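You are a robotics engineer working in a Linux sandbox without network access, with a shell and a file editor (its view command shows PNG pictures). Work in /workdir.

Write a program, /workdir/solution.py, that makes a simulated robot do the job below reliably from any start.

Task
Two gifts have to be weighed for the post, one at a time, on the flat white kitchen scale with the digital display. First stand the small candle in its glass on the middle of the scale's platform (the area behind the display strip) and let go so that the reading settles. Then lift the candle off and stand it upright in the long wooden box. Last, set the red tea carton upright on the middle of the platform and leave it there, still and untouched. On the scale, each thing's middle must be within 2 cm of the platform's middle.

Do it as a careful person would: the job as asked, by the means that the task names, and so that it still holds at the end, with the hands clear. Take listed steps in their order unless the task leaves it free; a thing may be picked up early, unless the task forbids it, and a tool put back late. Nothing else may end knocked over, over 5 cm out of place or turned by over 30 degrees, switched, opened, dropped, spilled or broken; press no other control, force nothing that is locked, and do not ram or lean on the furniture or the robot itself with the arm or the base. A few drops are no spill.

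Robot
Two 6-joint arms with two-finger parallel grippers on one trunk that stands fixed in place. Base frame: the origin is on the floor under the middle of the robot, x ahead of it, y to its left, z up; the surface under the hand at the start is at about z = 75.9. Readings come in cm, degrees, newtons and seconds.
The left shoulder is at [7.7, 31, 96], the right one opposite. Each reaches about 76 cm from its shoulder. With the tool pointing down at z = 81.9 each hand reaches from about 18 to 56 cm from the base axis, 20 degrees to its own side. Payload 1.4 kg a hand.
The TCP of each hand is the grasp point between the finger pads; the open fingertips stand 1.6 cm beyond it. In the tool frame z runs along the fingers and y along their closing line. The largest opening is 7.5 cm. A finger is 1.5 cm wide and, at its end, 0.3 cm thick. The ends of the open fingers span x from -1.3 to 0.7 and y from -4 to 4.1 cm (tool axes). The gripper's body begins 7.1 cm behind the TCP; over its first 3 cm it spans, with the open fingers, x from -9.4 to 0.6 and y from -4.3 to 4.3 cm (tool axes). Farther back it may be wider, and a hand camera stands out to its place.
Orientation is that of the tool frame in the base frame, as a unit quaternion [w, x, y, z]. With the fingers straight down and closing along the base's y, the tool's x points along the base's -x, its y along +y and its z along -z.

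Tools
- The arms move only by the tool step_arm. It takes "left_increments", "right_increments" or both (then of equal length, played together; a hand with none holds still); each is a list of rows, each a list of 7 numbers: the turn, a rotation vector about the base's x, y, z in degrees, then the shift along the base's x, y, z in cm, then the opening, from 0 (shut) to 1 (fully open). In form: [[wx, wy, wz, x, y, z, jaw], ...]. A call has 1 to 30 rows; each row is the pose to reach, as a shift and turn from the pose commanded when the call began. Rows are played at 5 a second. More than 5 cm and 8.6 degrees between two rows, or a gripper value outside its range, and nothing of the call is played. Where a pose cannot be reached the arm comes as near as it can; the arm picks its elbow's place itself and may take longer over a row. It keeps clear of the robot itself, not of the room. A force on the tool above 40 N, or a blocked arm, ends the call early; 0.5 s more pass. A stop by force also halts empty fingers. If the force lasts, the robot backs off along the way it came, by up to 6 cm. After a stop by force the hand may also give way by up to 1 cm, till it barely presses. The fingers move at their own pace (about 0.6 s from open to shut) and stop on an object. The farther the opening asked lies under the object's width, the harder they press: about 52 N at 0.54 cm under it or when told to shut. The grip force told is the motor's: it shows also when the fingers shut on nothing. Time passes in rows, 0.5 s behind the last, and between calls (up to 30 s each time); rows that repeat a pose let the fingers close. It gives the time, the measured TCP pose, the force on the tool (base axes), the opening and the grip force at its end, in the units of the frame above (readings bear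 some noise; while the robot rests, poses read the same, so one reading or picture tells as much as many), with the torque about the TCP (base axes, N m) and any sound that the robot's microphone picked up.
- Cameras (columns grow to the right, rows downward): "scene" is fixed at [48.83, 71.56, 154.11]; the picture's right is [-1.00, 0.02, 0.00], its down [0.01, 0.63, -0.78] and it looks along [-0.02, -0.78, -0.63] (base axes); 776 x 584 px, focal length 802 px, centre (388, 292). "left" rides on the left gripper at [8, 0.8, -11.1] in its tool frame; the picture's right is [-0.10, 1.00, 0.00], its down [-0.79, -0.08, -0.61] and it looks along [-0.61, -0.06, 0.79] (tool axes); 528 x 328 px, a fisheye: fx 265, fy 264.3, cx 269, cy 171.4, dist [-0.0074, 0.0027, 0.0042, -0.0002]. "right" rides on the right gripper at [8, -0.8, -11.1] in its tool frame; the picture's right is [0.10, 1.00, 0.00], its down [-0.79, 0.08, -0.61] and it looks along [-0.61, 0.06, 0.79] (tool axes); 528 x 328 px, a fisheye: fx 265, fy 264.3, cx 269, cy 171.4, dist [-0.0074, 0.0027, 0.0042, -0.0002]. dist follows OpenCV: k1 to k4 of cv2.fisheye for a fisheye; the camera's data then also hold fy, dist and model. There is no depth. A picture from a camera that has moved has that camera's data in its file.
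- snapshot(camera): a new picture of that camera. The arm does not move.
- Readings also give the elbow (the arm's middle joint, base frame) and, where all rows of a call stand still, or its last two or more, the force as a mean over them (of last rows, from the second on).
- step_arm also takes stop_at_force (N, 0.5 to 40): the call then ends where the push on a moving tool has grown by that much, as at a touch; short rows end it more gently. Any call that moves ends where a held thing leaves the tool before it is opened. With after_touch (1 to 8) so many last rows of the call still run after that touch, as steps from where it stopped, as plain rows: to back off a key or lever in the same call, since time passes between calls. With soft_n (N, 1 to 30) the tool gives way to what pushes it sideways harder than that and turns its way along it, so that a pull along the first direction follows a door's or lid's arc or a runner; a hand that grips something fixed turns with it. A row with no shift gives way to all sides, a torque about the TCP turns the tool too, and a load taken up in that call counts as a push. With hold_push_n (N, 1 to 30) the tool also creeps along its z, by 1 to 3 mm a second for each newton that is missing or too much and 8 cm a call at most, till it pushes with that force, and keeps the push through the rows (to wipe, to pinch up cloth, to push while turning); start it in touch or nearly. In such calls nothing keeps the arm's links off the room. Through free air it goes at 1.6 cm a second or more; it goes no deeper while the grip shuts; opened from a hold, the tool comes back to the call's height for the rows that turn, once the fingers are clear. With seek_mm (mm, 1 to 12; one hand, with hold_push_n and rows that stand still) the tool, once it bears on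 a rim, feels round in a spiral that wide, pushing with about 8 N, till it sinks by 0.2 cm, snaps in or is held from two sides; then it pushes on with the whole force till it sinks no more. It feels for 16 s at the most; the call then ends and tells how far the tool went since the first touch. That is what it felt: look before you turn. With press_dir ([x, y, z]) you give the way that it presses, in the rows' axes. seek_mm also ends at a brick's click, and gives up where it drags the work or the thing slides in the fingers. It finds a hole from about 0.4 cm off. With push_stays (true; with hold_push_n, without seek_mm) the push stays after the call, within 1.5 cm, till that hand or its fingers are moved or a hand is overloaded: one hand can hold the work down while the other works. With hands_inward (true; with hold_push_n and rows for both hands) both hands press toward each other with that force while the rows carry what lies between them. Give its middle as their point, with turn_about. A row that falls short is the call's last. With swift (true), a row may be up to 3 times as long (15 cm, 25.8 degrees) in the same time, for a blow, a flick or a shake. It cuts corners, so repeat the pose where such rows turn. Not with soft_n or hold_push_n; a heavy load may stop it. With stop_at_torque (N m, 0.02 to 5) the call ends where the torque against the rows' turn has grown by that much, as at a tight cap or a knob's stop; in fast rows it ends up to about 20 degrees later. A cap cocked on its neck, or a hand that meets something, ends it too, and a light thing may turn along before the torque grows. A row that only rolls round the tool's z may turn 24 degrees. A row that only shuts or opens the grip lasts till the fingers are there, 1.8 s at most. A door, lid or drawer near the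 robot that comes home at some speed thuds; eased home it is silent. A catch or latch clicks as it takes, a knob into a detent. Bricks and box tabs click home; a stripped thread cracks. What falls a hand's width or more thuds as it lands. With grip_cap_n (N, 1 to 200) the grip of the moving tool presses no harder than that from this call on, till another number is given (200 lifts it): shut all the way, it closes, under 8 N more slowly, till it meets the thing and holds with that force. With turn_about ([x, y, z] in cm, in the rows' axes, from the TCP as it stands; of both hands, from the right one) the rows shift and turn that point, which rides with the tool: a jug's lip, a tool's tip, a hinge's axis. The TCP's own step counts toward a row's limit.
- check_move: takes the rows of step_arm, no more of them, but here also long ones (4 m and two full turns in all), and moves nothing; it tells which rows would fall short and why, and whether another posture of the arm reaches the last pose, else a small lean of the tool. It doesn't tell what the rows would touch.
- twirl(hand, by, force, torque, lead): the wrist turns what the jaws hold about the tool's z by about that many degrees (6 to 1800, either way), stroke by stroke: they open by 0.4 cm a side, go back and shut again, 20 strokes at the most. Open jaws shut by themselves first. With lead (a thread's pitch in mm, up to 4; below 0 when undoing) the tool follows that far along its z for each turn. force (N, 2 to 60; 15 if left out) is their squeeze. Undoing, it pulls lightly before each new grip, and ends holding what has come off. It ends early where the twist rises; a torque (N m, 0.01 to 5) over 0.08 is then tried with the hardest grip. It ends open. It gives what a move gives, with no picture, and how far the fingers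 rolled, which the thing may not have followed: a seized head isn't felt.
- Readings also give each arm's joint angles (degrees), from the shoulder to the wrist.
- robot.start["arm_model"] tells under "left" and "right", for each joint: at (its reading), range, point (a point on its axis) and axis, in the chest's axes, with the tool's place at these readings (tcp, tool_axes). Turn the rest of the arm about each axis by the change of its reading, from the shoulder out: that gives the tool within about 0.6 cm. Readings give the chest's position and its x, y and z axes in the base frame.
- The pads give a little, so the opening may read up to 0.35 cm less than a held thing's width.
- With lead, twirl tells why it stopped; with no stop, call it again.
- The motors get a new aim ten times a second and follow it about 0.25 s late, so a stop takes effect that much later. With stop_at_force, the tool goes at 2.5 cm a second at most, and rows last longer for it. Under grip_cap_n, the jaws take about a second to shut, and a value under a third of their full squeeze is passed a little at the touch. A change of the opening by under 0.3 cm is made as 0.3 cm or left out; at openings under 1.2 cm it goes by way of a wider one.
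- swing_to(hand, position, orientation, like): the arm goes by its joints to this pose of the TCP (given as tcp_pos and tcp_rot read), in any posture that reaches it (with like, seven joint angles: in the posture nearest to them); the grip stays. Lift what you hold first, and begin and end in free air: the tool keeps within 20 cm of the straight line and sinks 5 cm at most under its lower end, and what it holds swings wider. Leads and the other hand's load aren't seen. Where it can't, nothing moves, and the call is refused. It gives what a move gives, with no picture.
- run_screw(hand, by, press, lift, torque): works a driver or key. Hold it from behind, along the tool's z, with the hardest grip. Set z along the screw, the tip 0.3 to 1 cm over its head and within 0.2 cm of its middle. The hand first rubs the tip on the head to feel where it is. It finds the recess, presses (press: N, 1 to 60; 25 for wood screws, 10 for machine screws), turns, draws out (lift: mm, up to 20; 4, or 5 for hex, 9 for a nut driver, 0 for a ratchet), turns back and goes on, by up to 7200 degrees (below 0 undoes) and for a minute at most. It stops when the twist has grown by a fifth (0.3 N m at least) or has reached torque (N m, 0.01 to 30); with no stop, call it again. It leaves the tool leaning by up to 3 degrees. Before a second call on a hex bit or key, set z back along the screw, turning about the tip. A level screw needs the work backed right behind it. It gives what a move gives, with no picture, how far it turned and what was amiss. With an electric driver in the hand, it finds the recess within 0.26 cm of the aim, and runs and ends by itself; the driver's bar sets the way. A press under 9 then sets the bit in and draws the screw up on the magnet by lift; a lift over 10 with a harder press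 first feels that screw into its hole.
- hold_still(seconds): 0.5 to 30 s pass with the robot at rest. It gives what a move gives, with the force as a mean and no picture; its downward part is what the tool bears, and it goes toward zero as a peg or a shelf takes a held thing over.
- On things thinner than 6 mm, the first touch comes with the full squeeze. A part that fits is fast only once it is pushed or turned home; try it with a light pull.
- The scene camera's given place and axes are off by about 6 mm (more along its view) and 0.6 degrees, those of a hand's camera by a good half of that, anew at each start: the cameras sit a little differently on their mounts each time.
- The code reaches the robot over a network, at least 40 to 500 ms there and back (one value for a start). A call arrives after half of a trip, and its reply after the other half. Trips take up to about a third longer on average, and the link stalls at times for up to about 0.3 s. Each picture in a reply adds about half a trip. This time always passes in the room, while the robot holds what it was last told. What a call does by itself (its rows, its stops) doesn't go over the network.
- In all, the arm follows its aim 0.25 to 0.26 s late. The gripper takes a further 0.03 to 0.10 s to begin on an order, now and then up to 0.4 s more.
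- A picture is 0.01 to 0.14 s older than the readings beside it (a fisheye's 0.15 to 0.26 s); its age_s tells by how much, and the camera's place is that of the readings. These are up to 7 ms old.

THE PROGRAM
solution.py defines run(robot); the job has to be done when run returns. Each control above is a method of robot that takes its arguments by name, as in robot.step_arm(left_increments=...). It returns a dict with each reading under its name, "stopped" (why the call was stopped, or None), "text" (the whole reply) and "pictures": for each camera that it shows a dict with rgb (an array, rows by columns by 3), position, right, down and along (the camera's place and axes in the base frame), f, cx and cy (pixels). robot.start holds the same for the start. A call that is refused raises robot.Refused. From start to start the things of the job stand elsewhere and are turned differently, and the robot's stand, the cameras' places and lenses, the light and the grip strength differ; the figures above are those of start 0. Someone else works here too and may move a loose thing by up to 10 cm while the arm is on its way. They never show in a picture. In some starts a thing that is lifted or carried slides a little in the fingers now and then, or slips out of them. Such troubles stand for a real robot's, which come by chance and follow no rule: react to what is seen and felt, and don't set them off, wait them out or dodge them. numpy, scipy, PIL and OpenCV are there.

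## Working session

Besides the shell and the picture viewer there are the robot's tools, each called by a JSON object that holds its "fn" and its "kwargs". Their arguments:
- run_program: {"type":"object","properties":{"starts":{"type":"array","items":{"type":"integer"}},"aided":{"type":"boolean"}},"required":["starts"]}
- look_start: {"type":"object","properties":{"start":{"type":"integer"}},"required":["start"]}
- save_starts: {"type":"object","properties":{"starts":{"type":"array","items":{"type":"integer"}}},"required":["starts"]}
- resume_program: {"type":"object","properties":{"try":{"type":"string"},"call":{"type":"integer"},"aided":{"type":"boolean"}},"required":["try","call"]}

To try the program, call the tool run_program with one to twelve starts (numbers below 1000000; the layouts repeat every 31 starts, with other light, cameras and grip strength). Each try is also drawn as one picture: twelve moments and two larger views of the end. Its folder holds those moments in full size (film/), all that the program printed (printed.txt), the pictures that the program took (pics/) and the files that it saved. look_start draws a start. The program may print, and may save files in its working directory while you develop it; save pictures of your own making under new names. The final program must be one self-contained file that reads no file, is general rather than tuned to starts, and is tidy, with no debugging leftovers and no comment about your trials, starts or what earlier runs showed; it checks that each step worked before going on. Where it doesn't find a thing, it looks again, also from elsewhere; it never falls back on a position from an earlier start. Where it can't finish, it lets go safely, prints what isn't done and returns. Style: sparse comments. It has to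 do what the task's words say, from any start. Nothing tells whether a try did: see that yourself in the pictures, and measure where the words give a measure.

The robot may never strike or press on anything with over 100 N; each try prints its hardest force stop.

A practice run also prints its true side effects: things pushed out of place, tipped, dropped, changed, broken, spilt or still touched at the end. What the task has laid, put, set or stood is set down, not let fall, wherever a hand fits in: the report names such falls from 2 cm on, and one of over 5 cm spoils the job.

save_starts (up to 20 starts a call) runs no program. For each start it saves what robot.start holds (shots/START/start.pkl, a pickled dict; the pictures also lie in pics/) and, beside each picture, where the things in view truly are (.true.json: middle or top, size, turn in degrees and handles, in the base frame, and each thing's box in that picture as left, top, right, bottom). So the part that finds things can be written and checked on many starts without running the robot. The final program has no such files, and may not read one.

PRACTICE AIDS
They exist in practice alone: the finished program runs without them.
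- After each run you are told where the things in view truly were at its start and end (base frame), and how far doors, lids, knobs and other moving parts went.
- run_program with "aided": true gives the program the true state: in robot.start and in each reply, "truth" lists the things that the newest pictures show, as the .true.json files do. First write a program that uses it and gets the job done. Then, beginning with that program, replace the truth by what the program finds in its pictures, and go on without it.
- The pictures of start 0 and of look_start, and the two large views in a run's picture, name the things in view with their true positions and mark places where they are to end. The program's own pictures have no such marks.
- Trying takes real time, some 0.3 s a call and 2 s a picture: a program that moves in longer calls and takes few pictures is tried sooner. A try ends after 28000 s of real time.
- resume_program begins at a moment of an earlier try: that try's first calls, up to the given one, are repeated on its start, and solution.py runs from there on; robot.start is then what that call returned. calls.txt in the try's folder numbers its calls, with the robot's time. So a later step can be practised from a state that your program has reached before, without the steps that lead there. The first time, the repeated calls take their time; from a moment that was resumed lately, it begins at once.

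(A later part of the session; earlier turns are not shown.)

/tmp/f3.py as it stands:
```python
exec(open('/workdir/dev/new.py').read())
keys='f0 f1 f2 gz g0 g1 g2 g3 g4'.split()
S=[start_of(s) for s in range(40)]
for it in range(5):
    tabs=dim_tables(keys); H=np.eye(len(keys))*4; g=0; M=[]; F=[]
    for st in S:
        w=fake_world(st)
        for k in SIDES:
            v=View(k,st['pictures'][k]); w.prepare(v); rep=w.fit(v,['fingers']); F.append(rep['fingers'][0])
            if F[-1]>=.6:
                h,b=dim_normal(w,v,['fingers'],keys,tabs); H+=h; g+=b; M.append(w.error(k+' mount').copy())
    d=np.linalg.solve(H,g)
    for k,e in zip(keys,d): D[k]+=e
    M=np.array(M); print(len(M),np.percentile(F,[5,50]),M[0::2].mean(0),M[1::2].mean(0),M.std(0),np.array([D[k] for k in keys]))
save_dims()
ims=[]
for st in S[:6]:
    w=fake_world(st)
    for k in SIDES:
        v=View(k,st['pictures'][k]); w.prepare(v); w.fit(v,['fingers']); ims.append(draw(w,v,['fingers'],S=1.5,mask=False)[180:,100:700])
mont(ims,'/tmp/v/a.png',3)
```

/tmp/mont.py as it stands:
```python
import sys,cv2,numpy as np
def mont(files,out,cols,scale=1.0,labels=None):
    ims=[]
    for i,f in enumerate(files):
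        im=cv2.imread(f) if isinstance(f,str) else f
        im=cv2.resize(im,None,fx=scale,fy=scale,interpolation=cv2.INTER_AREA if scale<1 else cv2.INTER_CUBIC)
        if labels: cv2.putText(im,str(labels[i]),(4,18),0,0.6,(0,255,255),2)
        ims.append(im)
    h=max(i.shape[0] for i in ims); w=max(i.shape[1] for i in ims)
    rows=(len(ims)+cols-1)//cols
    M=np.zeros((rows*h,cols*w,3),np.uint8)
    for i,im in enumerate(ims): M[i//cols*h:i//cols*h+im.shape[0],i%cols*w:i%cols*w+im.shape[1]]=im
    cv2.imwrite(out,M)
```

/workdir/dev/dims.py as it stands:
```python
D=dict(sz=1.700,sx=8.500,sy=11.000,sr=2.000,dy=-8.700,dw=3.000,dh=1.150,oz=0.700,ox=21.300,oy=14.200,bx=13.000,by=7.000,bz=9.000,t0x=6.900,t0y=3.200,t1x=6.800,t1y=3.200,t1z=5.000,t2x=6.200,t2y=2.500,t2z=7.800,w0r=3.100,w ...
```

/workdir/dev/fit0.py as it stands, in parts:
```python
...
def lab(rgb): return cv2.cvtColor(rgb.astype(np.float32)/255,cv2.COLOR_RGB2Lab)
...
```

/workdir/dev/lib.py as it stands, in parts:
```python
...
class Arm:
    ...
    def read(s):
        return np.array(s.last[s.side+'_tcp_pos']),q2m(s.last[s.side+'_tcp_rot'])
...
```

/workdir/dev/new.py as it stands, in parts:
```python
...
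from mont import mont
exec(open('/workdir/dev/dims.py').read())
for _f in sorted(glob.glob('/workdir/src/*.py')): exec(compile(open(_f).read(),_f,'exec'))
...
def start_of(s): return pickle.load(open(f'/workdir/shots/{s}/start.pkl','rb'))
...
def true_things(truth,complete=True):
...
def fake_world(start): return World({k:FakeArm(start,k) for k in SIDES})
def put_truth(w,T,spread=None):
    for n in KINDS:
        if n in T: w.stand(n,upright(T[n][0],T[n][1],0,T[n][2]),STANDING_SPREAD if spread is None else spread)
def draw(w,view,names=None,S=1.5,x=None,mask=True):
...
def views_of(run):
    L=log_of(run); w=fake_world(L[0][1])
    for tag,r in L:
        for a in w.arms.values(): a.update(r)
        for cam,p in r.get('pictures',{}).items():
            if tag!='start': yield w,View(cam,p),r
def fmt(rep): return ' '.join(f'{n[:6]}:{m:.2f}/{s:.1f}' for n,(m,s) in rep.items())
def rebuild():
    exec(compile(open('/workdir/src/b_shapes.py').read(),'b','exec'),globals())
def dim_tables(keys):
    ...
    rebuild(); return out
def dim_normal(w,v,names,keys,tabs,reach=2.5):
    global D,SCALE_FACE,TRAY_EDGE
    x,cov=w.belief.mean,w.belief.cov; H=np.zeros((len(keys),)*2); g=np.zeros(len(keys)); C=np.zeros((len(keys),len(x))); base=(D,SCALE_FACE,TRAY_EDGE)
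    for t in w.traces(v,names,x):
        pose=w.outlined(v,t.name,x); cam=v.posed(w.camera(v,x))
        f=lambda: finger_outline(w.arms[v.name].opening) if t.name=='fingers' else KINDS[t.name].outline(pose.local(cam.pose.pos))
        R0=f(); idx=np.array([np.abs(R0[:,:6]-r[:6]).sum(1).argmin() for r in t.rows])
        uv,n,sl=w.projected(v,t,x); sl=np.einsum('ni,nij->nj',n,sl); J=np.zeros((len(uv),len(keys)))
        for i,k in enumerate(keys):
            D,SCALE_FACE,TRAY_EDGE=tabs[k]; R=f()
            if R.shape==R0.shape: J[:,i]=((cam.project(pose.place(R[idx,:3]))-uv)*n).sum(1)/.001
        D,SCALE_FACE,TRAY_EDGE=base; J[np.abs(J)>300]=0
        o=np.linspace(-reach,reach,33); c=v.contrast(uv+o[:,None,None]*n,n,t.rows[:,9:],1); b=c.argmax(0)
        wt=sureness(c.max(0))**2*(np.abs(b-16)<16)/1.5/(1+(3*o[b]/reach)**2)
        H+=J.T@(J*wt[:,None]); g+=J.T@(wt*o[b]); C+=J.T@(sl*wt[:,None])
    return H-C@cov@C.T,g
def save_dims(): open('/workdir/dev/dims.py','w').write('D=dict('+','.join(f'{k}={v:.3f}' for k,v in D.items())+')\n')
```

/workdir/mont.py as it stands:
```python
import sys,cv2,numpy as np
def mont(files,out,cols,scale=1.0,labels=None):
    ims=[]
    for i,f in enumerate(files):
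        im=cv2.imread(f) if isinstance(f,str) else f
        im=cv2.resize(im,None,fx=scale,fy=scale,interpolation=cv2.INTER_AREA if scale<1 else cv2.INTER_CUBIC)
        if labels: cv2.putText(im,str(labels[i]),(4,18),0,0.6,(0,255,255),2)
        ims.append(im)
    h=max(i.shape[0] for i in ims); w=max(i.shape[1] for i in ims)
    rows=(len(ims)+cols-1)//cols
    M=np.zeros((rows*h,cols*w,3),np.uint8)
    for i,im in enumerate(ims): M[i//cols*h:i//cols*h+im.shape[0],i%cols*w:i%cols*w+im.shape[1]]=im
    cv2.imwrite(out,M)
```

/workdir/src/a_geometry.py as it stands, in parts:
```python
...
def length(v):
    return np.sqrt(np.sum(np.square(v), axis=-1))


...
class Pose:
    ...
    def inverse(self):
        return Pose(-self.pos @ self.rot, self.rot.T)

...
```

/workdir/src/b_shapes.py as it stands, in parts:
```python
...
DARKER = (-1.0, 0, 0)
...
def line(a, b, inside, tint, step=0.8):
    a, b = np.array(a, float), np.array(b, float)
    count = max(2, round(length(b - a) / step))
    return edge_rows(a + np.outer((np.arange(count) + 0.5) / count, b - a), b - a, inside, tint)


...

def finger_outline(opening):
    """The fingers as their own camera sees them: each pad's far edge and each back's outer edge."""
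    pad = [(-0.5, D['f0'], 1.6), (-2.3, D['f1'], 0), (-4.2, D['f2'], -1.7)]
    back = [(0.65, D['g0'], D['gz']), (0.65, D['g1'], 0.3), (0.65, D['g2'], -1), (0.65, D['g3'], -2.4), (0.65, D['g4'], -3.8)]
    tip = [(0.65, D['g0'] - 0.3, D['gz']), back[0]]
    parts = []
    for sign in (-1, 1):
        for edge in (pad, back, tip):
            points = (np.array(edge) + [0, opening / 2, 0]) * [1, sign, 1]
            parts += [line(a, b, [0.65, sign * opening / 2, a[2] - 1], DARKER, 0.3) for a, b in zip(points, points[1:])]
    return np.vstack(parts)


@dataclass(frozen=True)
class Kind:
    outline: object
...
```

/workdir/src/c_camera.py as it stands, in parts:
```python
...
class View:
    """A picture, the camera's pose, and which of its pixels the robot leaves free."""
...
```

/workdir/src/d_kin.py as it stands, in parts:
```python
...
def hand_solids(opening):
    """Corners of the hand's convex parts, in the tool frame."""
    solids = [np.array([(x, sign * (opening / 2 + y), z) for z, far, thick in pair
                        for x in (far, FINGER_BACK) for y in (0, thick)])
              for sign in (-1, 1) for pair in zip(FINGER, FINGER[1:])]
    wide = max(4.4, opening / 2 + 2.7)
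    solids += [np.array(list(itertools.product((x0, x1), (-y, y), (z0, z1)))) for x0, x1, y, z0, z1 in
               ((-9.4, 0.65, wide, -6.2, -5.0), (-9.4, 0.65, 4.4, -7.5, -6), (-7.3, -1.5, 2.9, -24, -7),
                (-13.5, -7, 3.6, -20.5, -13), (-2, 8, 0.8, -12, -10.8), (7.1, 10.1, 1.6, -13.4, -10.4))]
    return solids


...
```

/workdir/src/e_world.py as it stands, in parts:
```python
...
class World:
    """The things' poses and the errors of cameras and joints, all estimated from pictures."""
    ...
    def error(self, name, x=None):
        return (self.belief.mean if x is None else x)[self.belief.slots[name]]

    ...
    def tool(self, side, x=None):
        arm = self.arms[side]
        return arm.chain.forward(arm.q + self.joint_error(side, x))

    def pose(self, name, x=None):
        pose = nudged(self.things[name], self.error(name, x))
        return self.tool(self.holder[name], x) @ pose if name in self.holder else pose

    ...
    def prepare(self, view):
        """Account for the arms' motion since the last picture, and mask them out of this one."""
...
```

View /tmp/v/a.png

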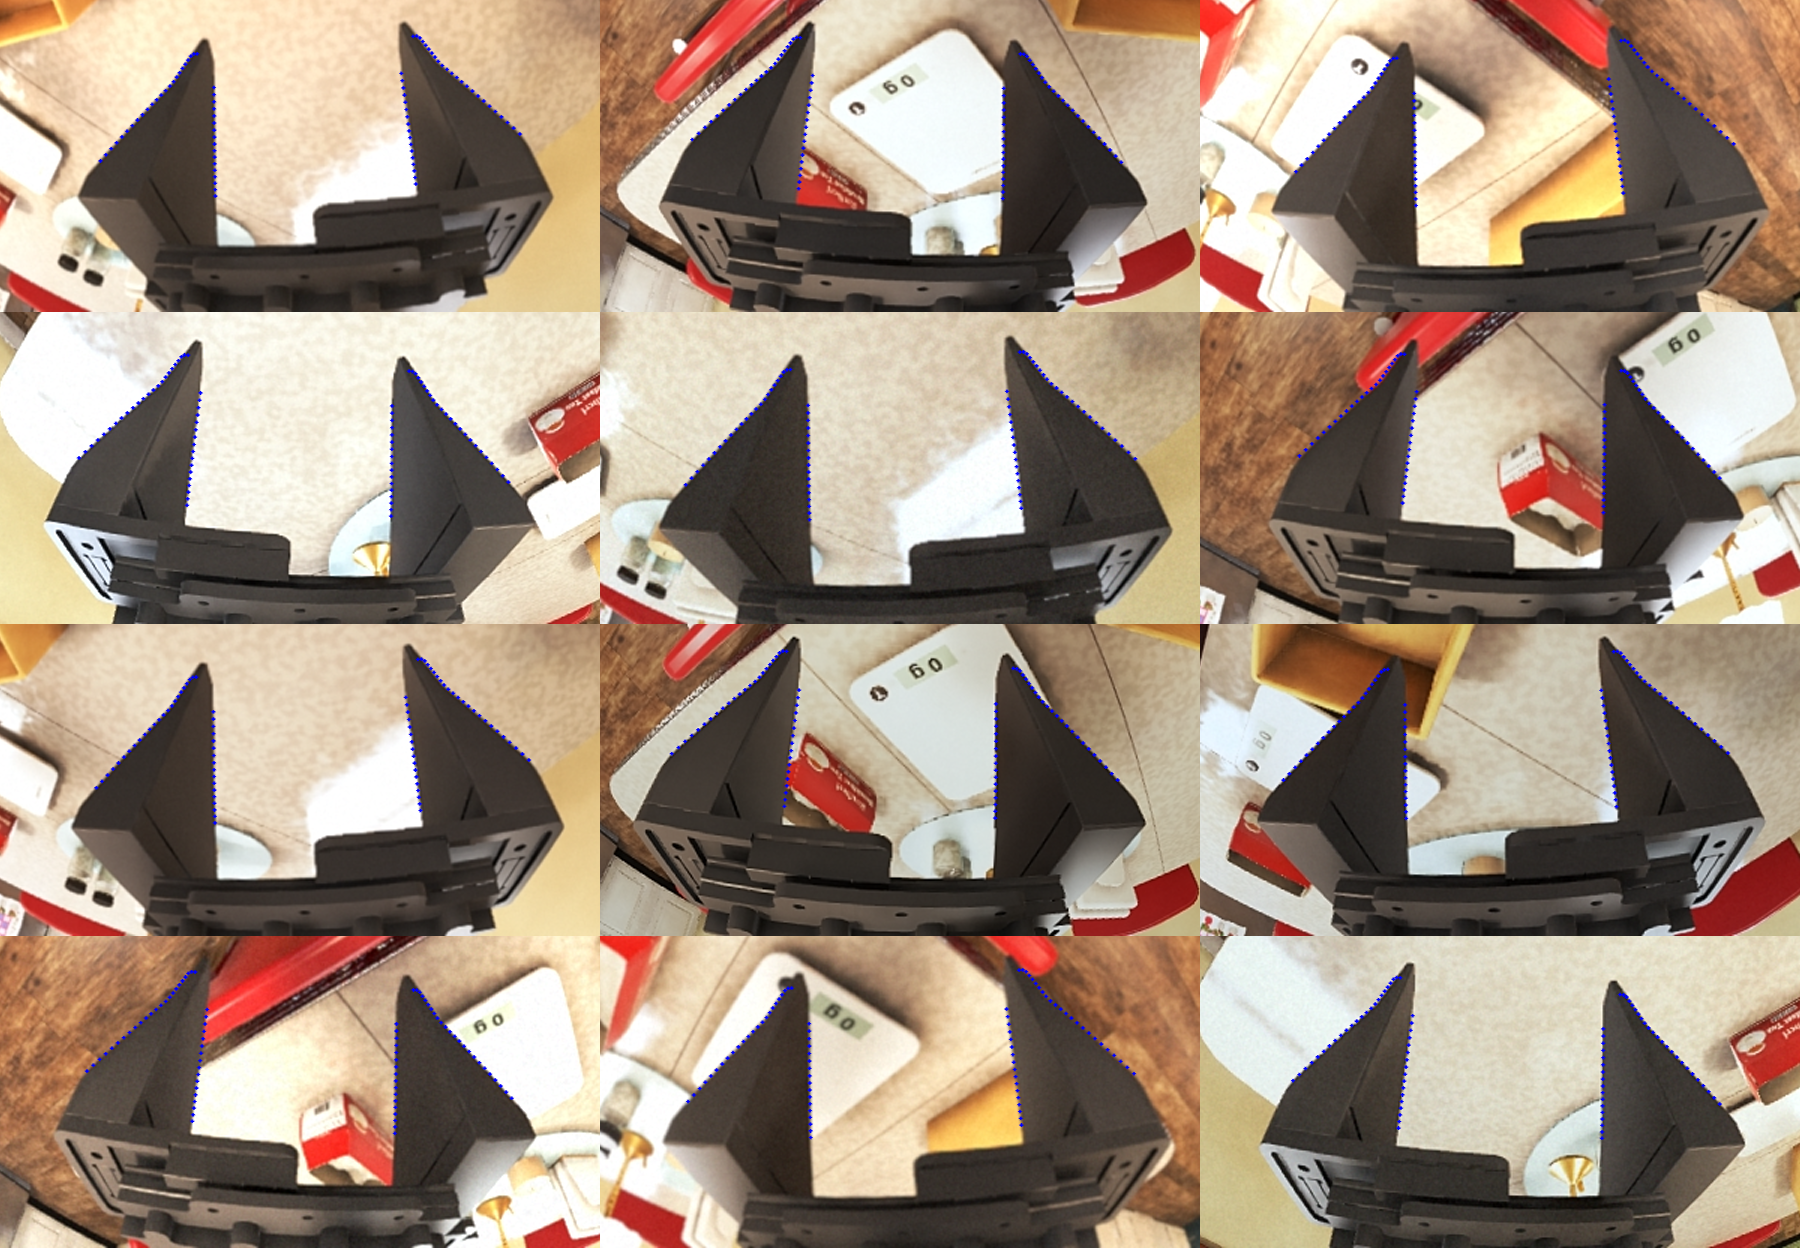

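```bash
cd /workdir && cat > /tmp/f4.py <<'E'
exec(open('/workdir/dev/new.py').read())
from scipy.optimize import least_squares
def tips(v):
    m=(cv2.GaussianBlur(v.lab[...,0],(0,0),.7)<42)&(np.hypot(v.lab[...,1],v.lab[...,2])<14); m[:125]=0
    m=cv2.morphologyEx(m.astype(np.uint8),cv2.MORPH_OPEN,np.ones((2,2)))
    n,lb=cv2.connectedComponents(m); m=lb==lb[300,270]; out=[]
    for a,b in((170,262),(280,370)):
        r,c=np.nonzero(m[:,a:b]); 
        if not len(r): return
        t=r.min(); out.append((c[r<=t+1].mean()+a,t))
    return np.array(out),m
def ray(v,uv):
    p=(np.array(uv)-v.centre)/v.focal; th=length(p); a=th
    for _ in range(5): a=th/np.polyval(v.lens,a*a)
    return v.pose.rot@np.r_[p/th*np.sin(a),np.cos(a)]
for k in SIDES:
    TT=[];MM=[]
    for s in range(40):
        st=start_of(s); w=fake_world(st); v=View(k,st['pictures'][k]); r=tips(v)
        if r and r[0][:,1].min()>126 and r[0][:,1].max()<175 and abs(r[0][1,0]-r[0][0,0]-136)<12 and r[1][135:150,130:175].mean()<.01 and r[1][135:150,370:400].mean()<.01: TT.append(r[0]); MM.append(r[1])
    v.pose=w.tool(k).inverse()@v.given; TT=np.array(TT); T=np.median(TT,0); print(k,len(TT),T.ravel(),TT.std(0).ravel(),v.pose.pos,v.focal,v.centre)
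    d=[ray(v,t) for t in T]; o=v.pose.pos
    for i in range(2):
        sg=np.sign(d[i][1]); print('tip at y3.9',o+d[i]*(sg*3.9-o[1])/d[i][1],'at z1.6',o+d[i]*(1.6-o[2])/d[i][2])
        A=np.mean([cv2.warpAffine(m.astype(np.float32),np.c_[np.eye(2),T[i]-t[i]],m.shape[::-1]) for m,t in zip(MM,TT)],0)>.5
        for dr in (2,5,10,15,20,30,40,50,60,70,80,90):
            r=int(T[i,1]+dr); c=int(T[i,0]+sg*dr*.3); a=b=c
            while A[r,a-1]: a-=1
            while A[r,b+1]: b+=1
            inner,outer=((b+.5,a-.5) if sg<0 else (a-.5,b+.5))
            e=ray(v,(inner,r)); f=ray(v,(outer,r))
            print(dr,'inner',o+e*(sg*3.75-o[1])/e[1],'outer',o+f*(.65-o[0])/f[0])
E
python3 /tmp/f4.py
```

```text
left 27 [200. 148. 338. 137.] [4.14 3.72 3.94 3.94] [  8.02   0.76 -11.13] [265.  264.3] [268.5 170.9]
tip at y3.9 [ 0.43 -3.9   1.37] at z1.6 [ 0.29 -3.98  1.6 ]
2 inner [ 0.23 -3.75  1.44] outer [ 0.65 -3.93  0.84]
5 inner [ 0.11 -3.75  1.3 ] outer [ 0.65 -3.98  0.55]
10 inner [-0.31 -3.75  1.4 ] outer [ 0.65 -4.05  0.08]
15 inner [-0.62 -3.75  1.33] outer [ 0.65 -4.16 -0.35]
20 inner [-0.81 -3.75  1.09] outer [ 0.65 -4.22 -0.77]
30 inner [-1.18 -3.75  0.61] outer [ 0.65 -4.39 -1.56]
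40 inner [-1.54 -3.75  0.12] outer [ 0.65 -4.66 -2.27]
50 inner [-1.88 -3.75 -0.36] outer [ 0.65 -4.98 -2.94]
60 inner [-2.2  -3.75 -0.84] outer [ 0.65 -5.23 -3.57]
70 inner [-2.52 -3.75 -1.33] outer [ 0.65 -5.48 -4.17]
80 inner [-2.82 -3.75 -1.82] outer [ 0.65 -5.73 -4.75]
90 inner [-3.26 -3.75 -2.19] outer [ 0.65 -5.97 -5.31]
tip at y3.9 [0.47 3.9  1.25] at z1.6 [0.26 3.99 1.6 ]
2 inner [0.38 3.75 1.2 ] outer [0.65 3.97 0.73]
5 inner [0.2  3.75 1.17] outer [0.65 4.   0.42]
10 inner [-0.09  3.75  1.11] outer [ 0.65  4.1  -0.08]
15 inner [-0.38  3.75  1.04] outer [ 0.65  4.19 -0.55]
20 inner [-0.68  3.75  0.97] outer [ 0.65  4.27 -1.  ]
30 inner [-1.1   3.75  0.58] outer [ 0.65  4.53 -1.84]
40 inner [-1.5   3.75  0.17] outer [ 0.65  4.83 -2.61]
50 inner [-1.89  3.75 -0.24] outer [ 0.65  5.15 -3.33]
60 inner [-2.07  3.75 -0.87] outer [ 0.65  5.42 -3.99]
70 inner [-2.42  3.75 -1.3 ] outer [ 0.65  5.69 -4.61]
80 inner [-2.57  3.75 -1.91] outer [ 0.65  5.86 -5.19]
90 inner [-2.88  3.75 -2.35] outer [ 0.65  5.9  -5.72]
right 23 [199.71 135.   338.   147.  ] [3.1  3.84 3.64 4.38] [  8.05  -0.72 -11.16] [265.  264.3] [268.5 170.9]
tip at y3.9 [ 0.35 -3.9   1.72] at z1.6 [ 0.42 -3.87  1.6 ]
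2 inner [ 0.2  -3.75  1.76] outer [ 0.65 -3.91  0.99]
5 inner [ 0.02 -3.75  1.72] outer [ 0.65 -3.94  0.66]
10 inner [-0.28 -3.75  1.66] outer [ 0.65 -4.04  0.15]
15 inner [-0.59 -3.75  1.6 ] outer [ 0.65 -4.13 -0.33]
20 inner [-0.9  -3.75  1.52] outer [ 0.65 -4.22 -0.79]
30 inner [-1.15 -3.75  0.87] outer [ 0.65 -4.44 -1.64]
40 inner [-1.56 -3.75  0.46] outer [ 0.65 -4.79 -2.44]
50 inner [-1.96 -3.75  0.03] outer [ 0.65 -5.07 -3.16]
60 inner [-2.34 -3.75 -0.41] outer [ 0.65 -5.39 -3.85]
70 inner [-2.7  -3.75 -0.85] outer [ 0.65 -5.61 -4.47]
80 inner [-2.84 -3.75 -1.5 ] outer [ 0.65 -5.83 -5.07]
90 inner [-3.17 -3.75 -1.96] outer [ 0.65 -5.87 -5.6 ]
tip at y3.9 [0.72 3.9  1.03] at z1.6 [0.38 4.12 1.6 ]
2 inner [0.64 3.75 0.93] outer [0.65 4.12 0.98]
5 inner [0.42 3.75 0.95] outer [0.65 4.16 0.68]
10 inner [0.01 3.75 1.05] outer [0.65 4.22 0.21]
15 inner [-0.18  3.75  0.82] outer [ 0.65  4.34 -0.24]
20 inner [-0.48  3.75  0.75] outer [ 0.65  4.39 -0.67]
30 inner [-0.85  3.75  0.28] outer [ 0.65  4.56 -1.47]
40 inner [-1.2   3.75 -0.18] outer [ 0.65  4.88 -2.19]
50 inner [-1.53  3.75 -0.65] outer [ 0.65  5.14 -2.87]
60 inner [-1.86  3.75 -1.11] outer [ 0.65  5.45 -3.51]
70 inner [-2.17  3.75 -1.58] outer [ 0.65  5.7  -4.13]
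80 inner [-2.47  3.75 -2.05] outer [ 0.65  5.94 -4.71]
90 inner [-2.76  3.75 -2.52] outer [ 0.65  6.19 -5.28]
```

```bash
cd /workdir && python3 - <<'E'
p='/workdir/src/b_shapes.py'; s=open(p).read()
a=s.index('def finger_outline'); b=s.index('@dataclass(frozen=True)\nclass Kind')
s=s[:a]+'''def finger_outline(opening):
    """The fingers' silhouette in their own camera, from the pad's far edge over the tip to the back."""
    knots = np.array([(-2.8, D['f0'], -1.9), (-0.75, D['f1'], 1.2), (0.35, D['f2'], D['gz']), (0.35, D['g0'], D['gz']),
                      (0.65, D['g1'], 0.1), (0.65, D['g2'], -1.65), (0.65, D['g3'], -4.0)]) + [0, opening / 2, 0]
    parts = []
    for points in (knots, knots * [1, -1, 1]):
        inside = points[3] - [0, 0, 2.5] + np.sign(points[3, 1]) * np.array([0, 0.1, 0])
        parts += [line(a, b, inside, DARKER, length(b - a) / 6) for a, b in zip(points, points[1:])]
    return np.vstack(parts)


'''+s[b:]
open(p,'w').write(s)
s=open('/workdir/dev/dims.py').read()
s=s[:s.index('f0=')]+"f0=0,f1=0,f2=0,gz=1.35,g0=.24,g1=.35,g2=.73,g3=1.73)\n"
open('/workdir/dev/dims.py','w').write(s)
p='/workdir/src/d_kin.py'; s=open(p).read()
s=s.replace("(-9.4, 0.65, wide, -6.2, -5.0), (-9.4, 0.65, 4.4, -7.5, -6)","(-9.4, 0.65, wide, -7.0, -6.2), (-9.4, 0.65, 4.4, -8.5, -7)")
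open(p,'w').write(s)
E
sed -i "s/keys='f0 f1 f2 gz g0 g1 g2 g3 g4'/keys='f0 f1 f2 gz g0 g1 g2 g3'/; s/np.eye(len(keys))\*4/np.eye(len(keys))*1000/; s/range(5)/range(4)/" /tmp/f3.py; python3 /tmp/f3.py
```

```text
79 [0.62 0.74] [-0.04 -0.26  0.02 -0.03  0.01 -0.17] [ 0.   -0.27 -0.01  0.01 -0.01 -0.14] [0.1  0.08 0.08 0.32 0.2  0.32] [0.12 0.14 0.23 1.67 0.52 0.61 0.94 1.94]
80 [0.65 0.77] [-0.04 -0.12  0.03  0.29  0.05 -0.51] [-0.01 -0.13 -0.01  0.32 -0.05 -0.59] [0.1  0.08 0.08 0.33 0.21 0.33] [0.33 0.33 0.57 2.47 0.94 1.11 1.49 2.55]
79 [0.67 0.76] [-0.04  0.05  0.02  0.91 -0.02 -0.94] [-0.01  0.05  0.02  0.93  0.01 -0.88] [0.1  0.08 0.09 0.35 0.24 0.33] [0.68 0.59 1.18 4.62 1.72 2.2  2.83 4.04]
19 [0.22 0.44] [-0.01  0.36  0.01  1.76 -0.09 -0.72] [-0.02  0.38  0.01  1.77  0.09 -0.71] [0.06 0.09 0.07 0.32 0.24 0.16] [0.62 0.51 1.11 4.61 1.64 2.16 2.85 4.04]
```

View /tmp/v/a.png

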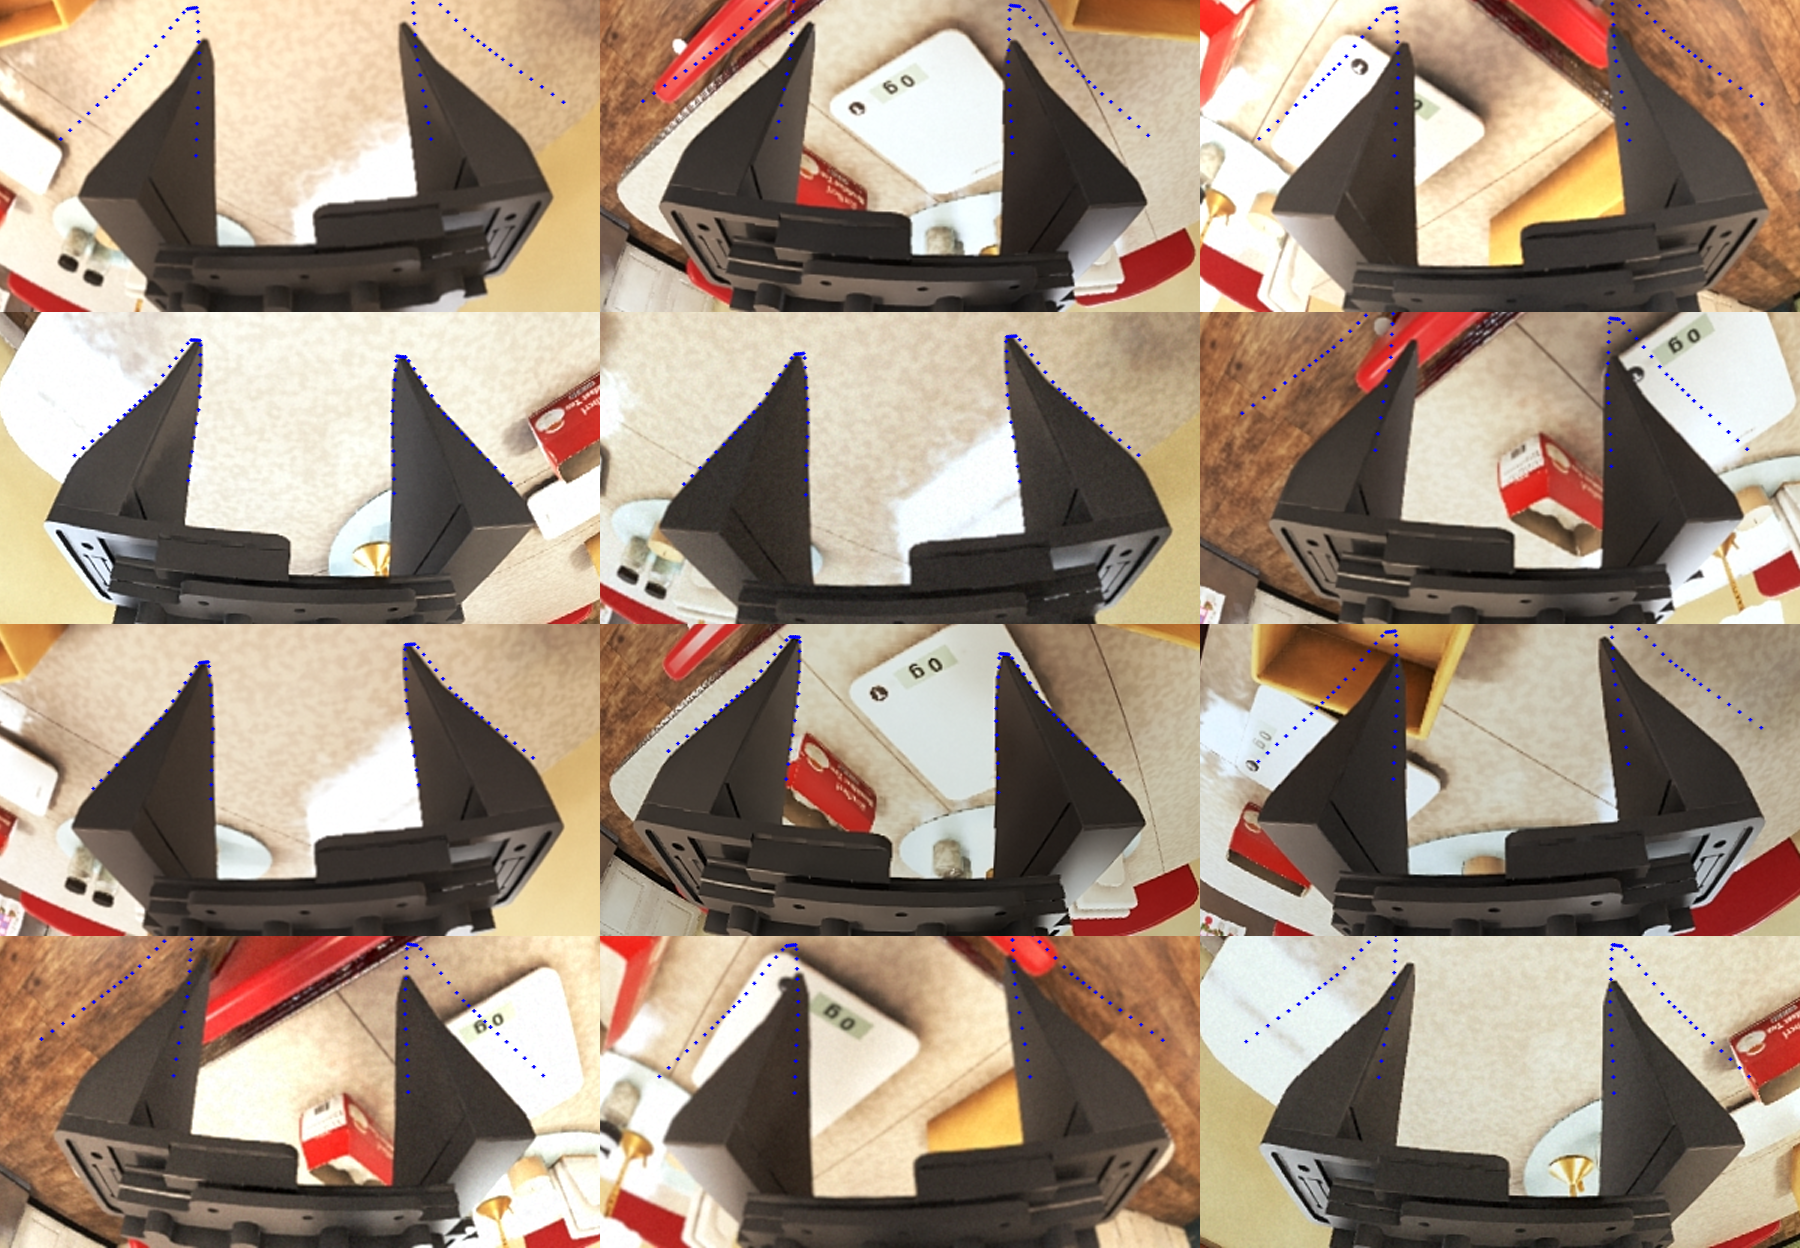

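```bash
cd /workdir && python3 - <<'E'
s=open('/workdir/dev/dims.py').read()
s=s[:s.index('f0=')]+"f0=0,f1=0,f2=0,gz=1.35,g0=.24,g1=.35,g2=.73,g3=1.73)\n"
open('/workdir/dev/dims.py','w').write(s)
p='/workdir/dev/new.py'; s=open(p).read()
s=s.replace("def dim_normal(w,v,names,keys,tabs,reach=2.5):","def dim_normal(w,v,names,keys,tabs,reach=2.5,info=0,pull=0):")
s=s.replace("C+=J.T@(sl*wt[:,None])\n    return H-C@cov@C.T,g","""C+=J.T@(sl*wt[:,None]); info=info+sl.T@(sl*wt[:,None]); pull=pull+sl.T@(wt*o[b])
    m,P=w.prior; post=np.linalg.solve(np.eye(len(x))+P@info,P); dx=m+post@(pull+info@(x-m))-x
    return H-C@post@C.T,g-C@dx
_ff=World.fine_fit
def _fine(s,*a): s.prior=(s.belief.mean.copy(),s.belief.cov.copy()); return _ff(s,*a)
World.fine_fit=_fine""")
open(p,'w').write(s)
E
sed -i 's/np.eye(len(keys))\*1000/np.eye(len(keys))*300/' /tmp/f3.py; python3 /tmp/f3.py
```

```text
79 [0.62 0.74] [-0.04 -0.26  0.02 -0.03  0.01 -0.17] [ 0.   -0.27 -0.01  0.01 -0.01 -0.14] [0.1  0.08 0.08 0.32 0.2  0.32] [-0.05 -0.02  0.04  1.5   0.31  0.33  0.66  1.66]
79 [0.64 0.77] [-0.03 -0.1   0.01 -0.13  0.   -0.09] [-0.01 -0.1   0.01 -0.09 -0.   -0.06] [0.12 0.09 0.09 0.32 0.2  0.33] [-0.06 -0.02  0.05  1.54  0.32  0.33  0.65  1.65]
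79 [0.64 0.77] [-0.03 -0.05  0.01 -0.14  0.   -0.08] [-0.01 -0.04  0.01 -0.1  -0.   -0.05] [0.12 0.09 0.08 0.32 0.2  0.33] [-0.06 -0.02  0.05  1.55  0.33  0.33  0.66  1.65]
79 [0.64 0.77] [-0.03 -0.04  0.01 -0.14  0.   -0.08] [-0.01 -0.03  0.01 -0.1  -0.   -0.05] [0.12 0.09 0.09 0.32 0.2  0.33] [-0.06 -0.02  0.05  1.56  0.33  0.33  0.66  1.66]
```

View /tmp/v/a.png

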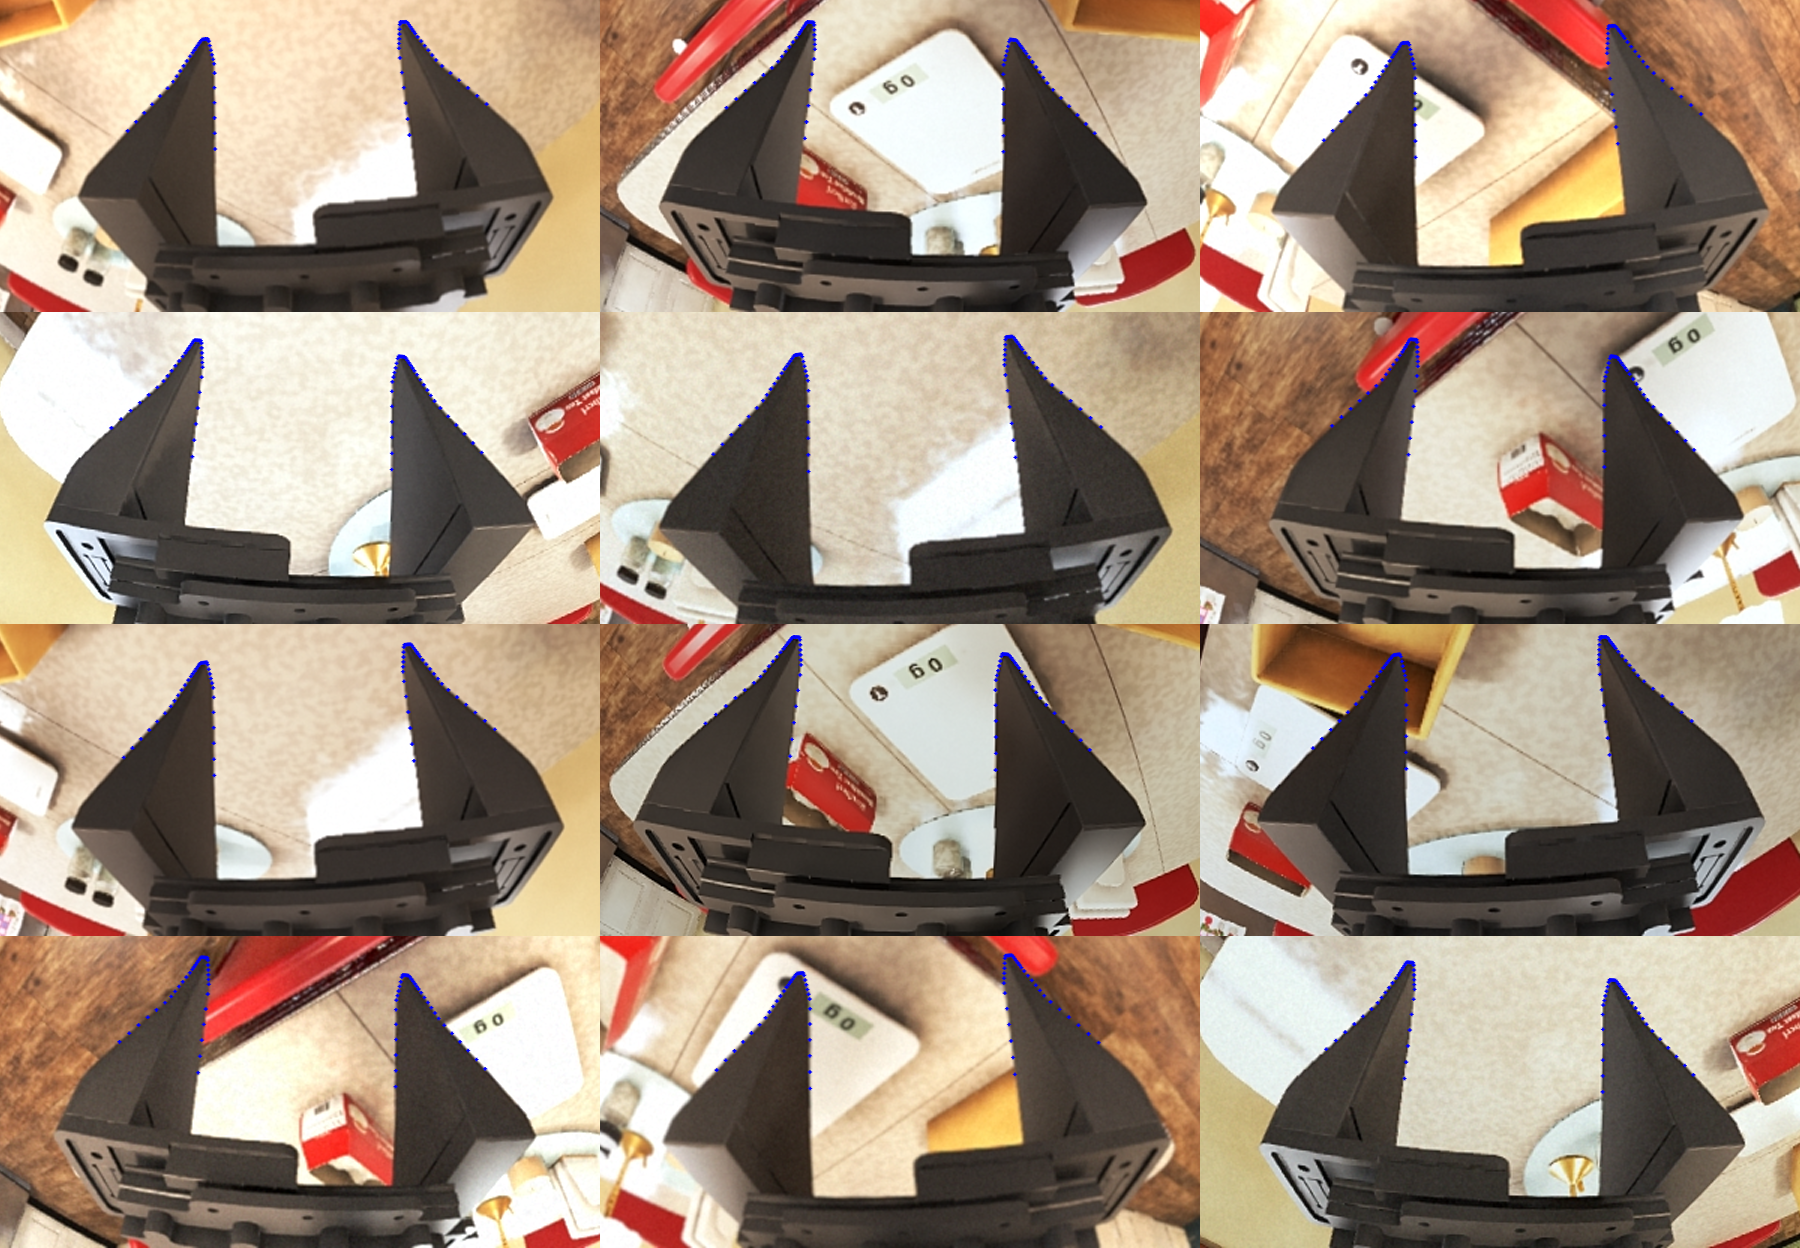

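```bash
cd /workdir && cat > /tmp/f5.py <<'E'
exec(open('/workdir/dev/new.py').read())
run=sys.argv[1]; ims=[]; first=True; cal=set()
for i,(w,v,r) in enumerate(views_of(run)):
    if first: put_truth(w,true_things(r['truth']),[.01,.01,.5,.05,.05,.02]); first=False
    w.prepare(v); t=time.time()
    if v.name!='scene' and v.name not in cal: print(fmt(w.fit(v,['fingers']))); cal.add(v.name)
    rep=w.fit(v,list(w.things)); print(i,v.name,fmt(rep),'%.1fs'%(time.time()-t), w.error(v.name+' offsets') if v.name!='scene' else w.error('scene'))
    ims.append(draw(w,v,S=1.2 if v.name!='scene' else .8))
mont([ims[i] for i in (0,1,3,5,7,8,10,11,16,20,23,25)],'/tmp/v/a.png',3)
E
python3 /tmp/f5.py 004_start0
```

```text
0 scene box:0.70/1.0 carton:0.72/1.0 tray:0.76/0.5 candle:0.73/0.5 shaker:0.85/1.0 second:0.77/0.8 lamp:0.39/0.8 napkin:0.55/1.0 0.3s [ 0.56  0.28 -0.06  0.27  0.55  0.95]
finger:0.77/1.0
1 left carton:0.79/0.8 tray:0.61/0.5 candle:0.67/1.0 lamp:0.64/0.7 napkin:0.66/1.0 0.3s [-0.44  1.33  0.59  0.9   2.01  0.64]
2 left carton:0.76/0.8 tray:0.70/0.5 candle:0.67/1.0 second:0.88/0.8 lamp:0.58/0.6 napkin:0.66/1.0 0.2s [-0.38  1.42  0.46  1.03  1.95  0.54]
3 left carton:0.75/0.8 tray:0.73/0.4 candle:0.65/1.0 shaker:0.88/0.8 second:0.88/0.9 lamp:0.63/0.8 napkin:0.68/0.6 0.2s [-0.48  1.34  0.32  1.3   1.77  0.39]
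4 left carton:0.71/0.9 tray:0.58/0.7 candle:0.64/1.0 shaker:0.81/1.0 second:0.87/0.8 lamp:0.59/0.2 napkin:0.67/1.0 0.3s [-0.41  1.23  0.36  1.34  1.9   0.48]
5 left box:0.28/0.0 carton:0.77/0.8 tray:0.76/0.3 candle:0.70/0.6 shaker:0.89/1.0 second:0.89/1.0 lamp:0.78/0.2 0.4s [-0.38  1.21  0.38  1.42  1.98  0.53]
6 left box:0.52/0.1 carton:0.77/1.0 tray:0.74/0.4 candle:0.68/1.0 shaker:0.86/1.0 second:0.86/1.0 lamp:0.63/0.5 napkin:0.66/1.0 0.3s [-0.37  1.78 -0.76  2.33  1.91  0.66]
7 scene box:0.70/1.0 carton:0.70/0.8 tray:0.72/0.5 candle:0.72/0.5 shaker:0.85/1.0 second:0.81/0.8 lamp:0.39/0.8 napkin:0.55/1.0 0.2s [ 0.6   0.3  -0.09  0.34  0.57  1.08]
finger:0.81/1.0
8 right box:0.77/1.0 carton:0.60/0.3 tray:0.62/0.1 0.3s [-0.38 -1.48  1.92 -1.68  0.15 -2.01]
9 right box:0.75/0.5 carton:0.72/0.8 tray:0.54/0.3 candle:0.66/1.0 shaker:0.48/0.7 second:0.59/0.8 lamp:0.80/0.4 napkin:0.52/0.4 0.5s [-0.38 -2.14  3.09 -2.45 -0.04 -2.  ]
10 right box:0.75/1.0 carton:0.75/1.0 tray:0.60/0.6 candle:0.71/0.4 napkin:0.52/0.4 0.2s [-0.37 -2.2   3.52 -2.75  0.06 -1.98]
11 right carton:0.69/0.6 tray:0.72/0.6 candle:0.83/0.1 shaker:0.64/1.0 lamp:0.87/0.2 napkin:0.54/0.1 0.2s [-0.26 -2.32  3.72 -2.96 -0.1  -1.9 ]
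12 right box:0.75/0.3 carton:0.75/1.0 tray:0.50/0.3 candle:0.61/1.0 shaker:0.40/0.7 second:0.45/0.8 lamp:0.78/0.4 napkin:0.61/0.5 0.4s [-0.27 -2.24  3.56 -2.93 -0.06 -1.87]
13 right box:0.74/0.3 carton:0.74/1.0 tray:0.65/0.7 candle:0.60/1.0 shaker:0.48/0.8 second:0.72/0.7 lamp:0.73/0.9 napkin:0.58/0.7 0.5s [-0.23 -2.02  3.13 -2.66 -0.03 -1.8 ]
14 right carton:0.77/0.8 tray:0.65/0.7 candle:0.63/1.0 shaker:0.52/0.8 second:0.60/0.7 lamp:0.74/0.9 napkin:0.56/0.6 0.2s [-0.16 -1.96  3.05 -2.61 -0.   -1.74]
15 right box:0.72/0.5 carton:0.80/0.3 tray:0.51/0.7 candle:0.67/1.0 shaker:0.48/1.0 second:0.53/0.7 lamp:0.80/0.5 napkin:0.61/0.9 0.5s [-0.11 -1.86  2.92 -2.52  0.09 -1.71]
16 right carton:0.72/1.0 tray:0.70/0.7 candle:0.63/1.0 shaker:0.63/1.0 second:0.63/0.8 lamp:0.71/0.6 napkin:0.64/1.0 0.2s [-0.03 -1.89  2.97 -2.6   0.15 -1.62]
17 right box:0.76/0.2 carton:0.79/0.8 tray:0.62/0.7 candle:0.59/1.0 shaker:0.64/1.0 second:0.76/0.7 lamp:0.69/0.8 napkin:0.59/1.0 0.3s [-0.03 -1.73  2.59 -2.33  0.12 -1.61]
18 right carton:0.75/1.0 tray:0.67/0.5 candle:0.65/1.0 lamp:0.76/0.8 napkin:0.62/1.0 0.2s [ 0.03 -1.66  2.53 -2.3   0.17 -1.62]
19 right box:0.74/0.4 carton:0.74/0.3 tray:0.39/0.5 candle:0.70/1.0 shaker:0.58/1.0 second:0.50/0.8 lamp:0.76/0.9 napkin:0.68/0.2 0.3s [-0.01 -1.69  2.59 -2.37  0.18 -1.64]
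20 scene box:0.69/1.0 carton:0.72/1.0 tray:0.74/0.5 candle:0.72/0.5 shaker:0.85/1.0 second:0.87/0.7 lamp:0.38/0.8 napkin:0.54/1.0 0.2s [ 0.63  0.28 -0.07  0.27  0.62  1.2 ]Traceback (most recent call last):
  File "/tmp/f5.py", line 9, in <module>
    mont([ims[i] for i in (0,1,3,5,7,8,10,11,16,20,23,25)],'/tmp/v/a.png',3)
          ~~~^^^
IndexError: list index out of range
```

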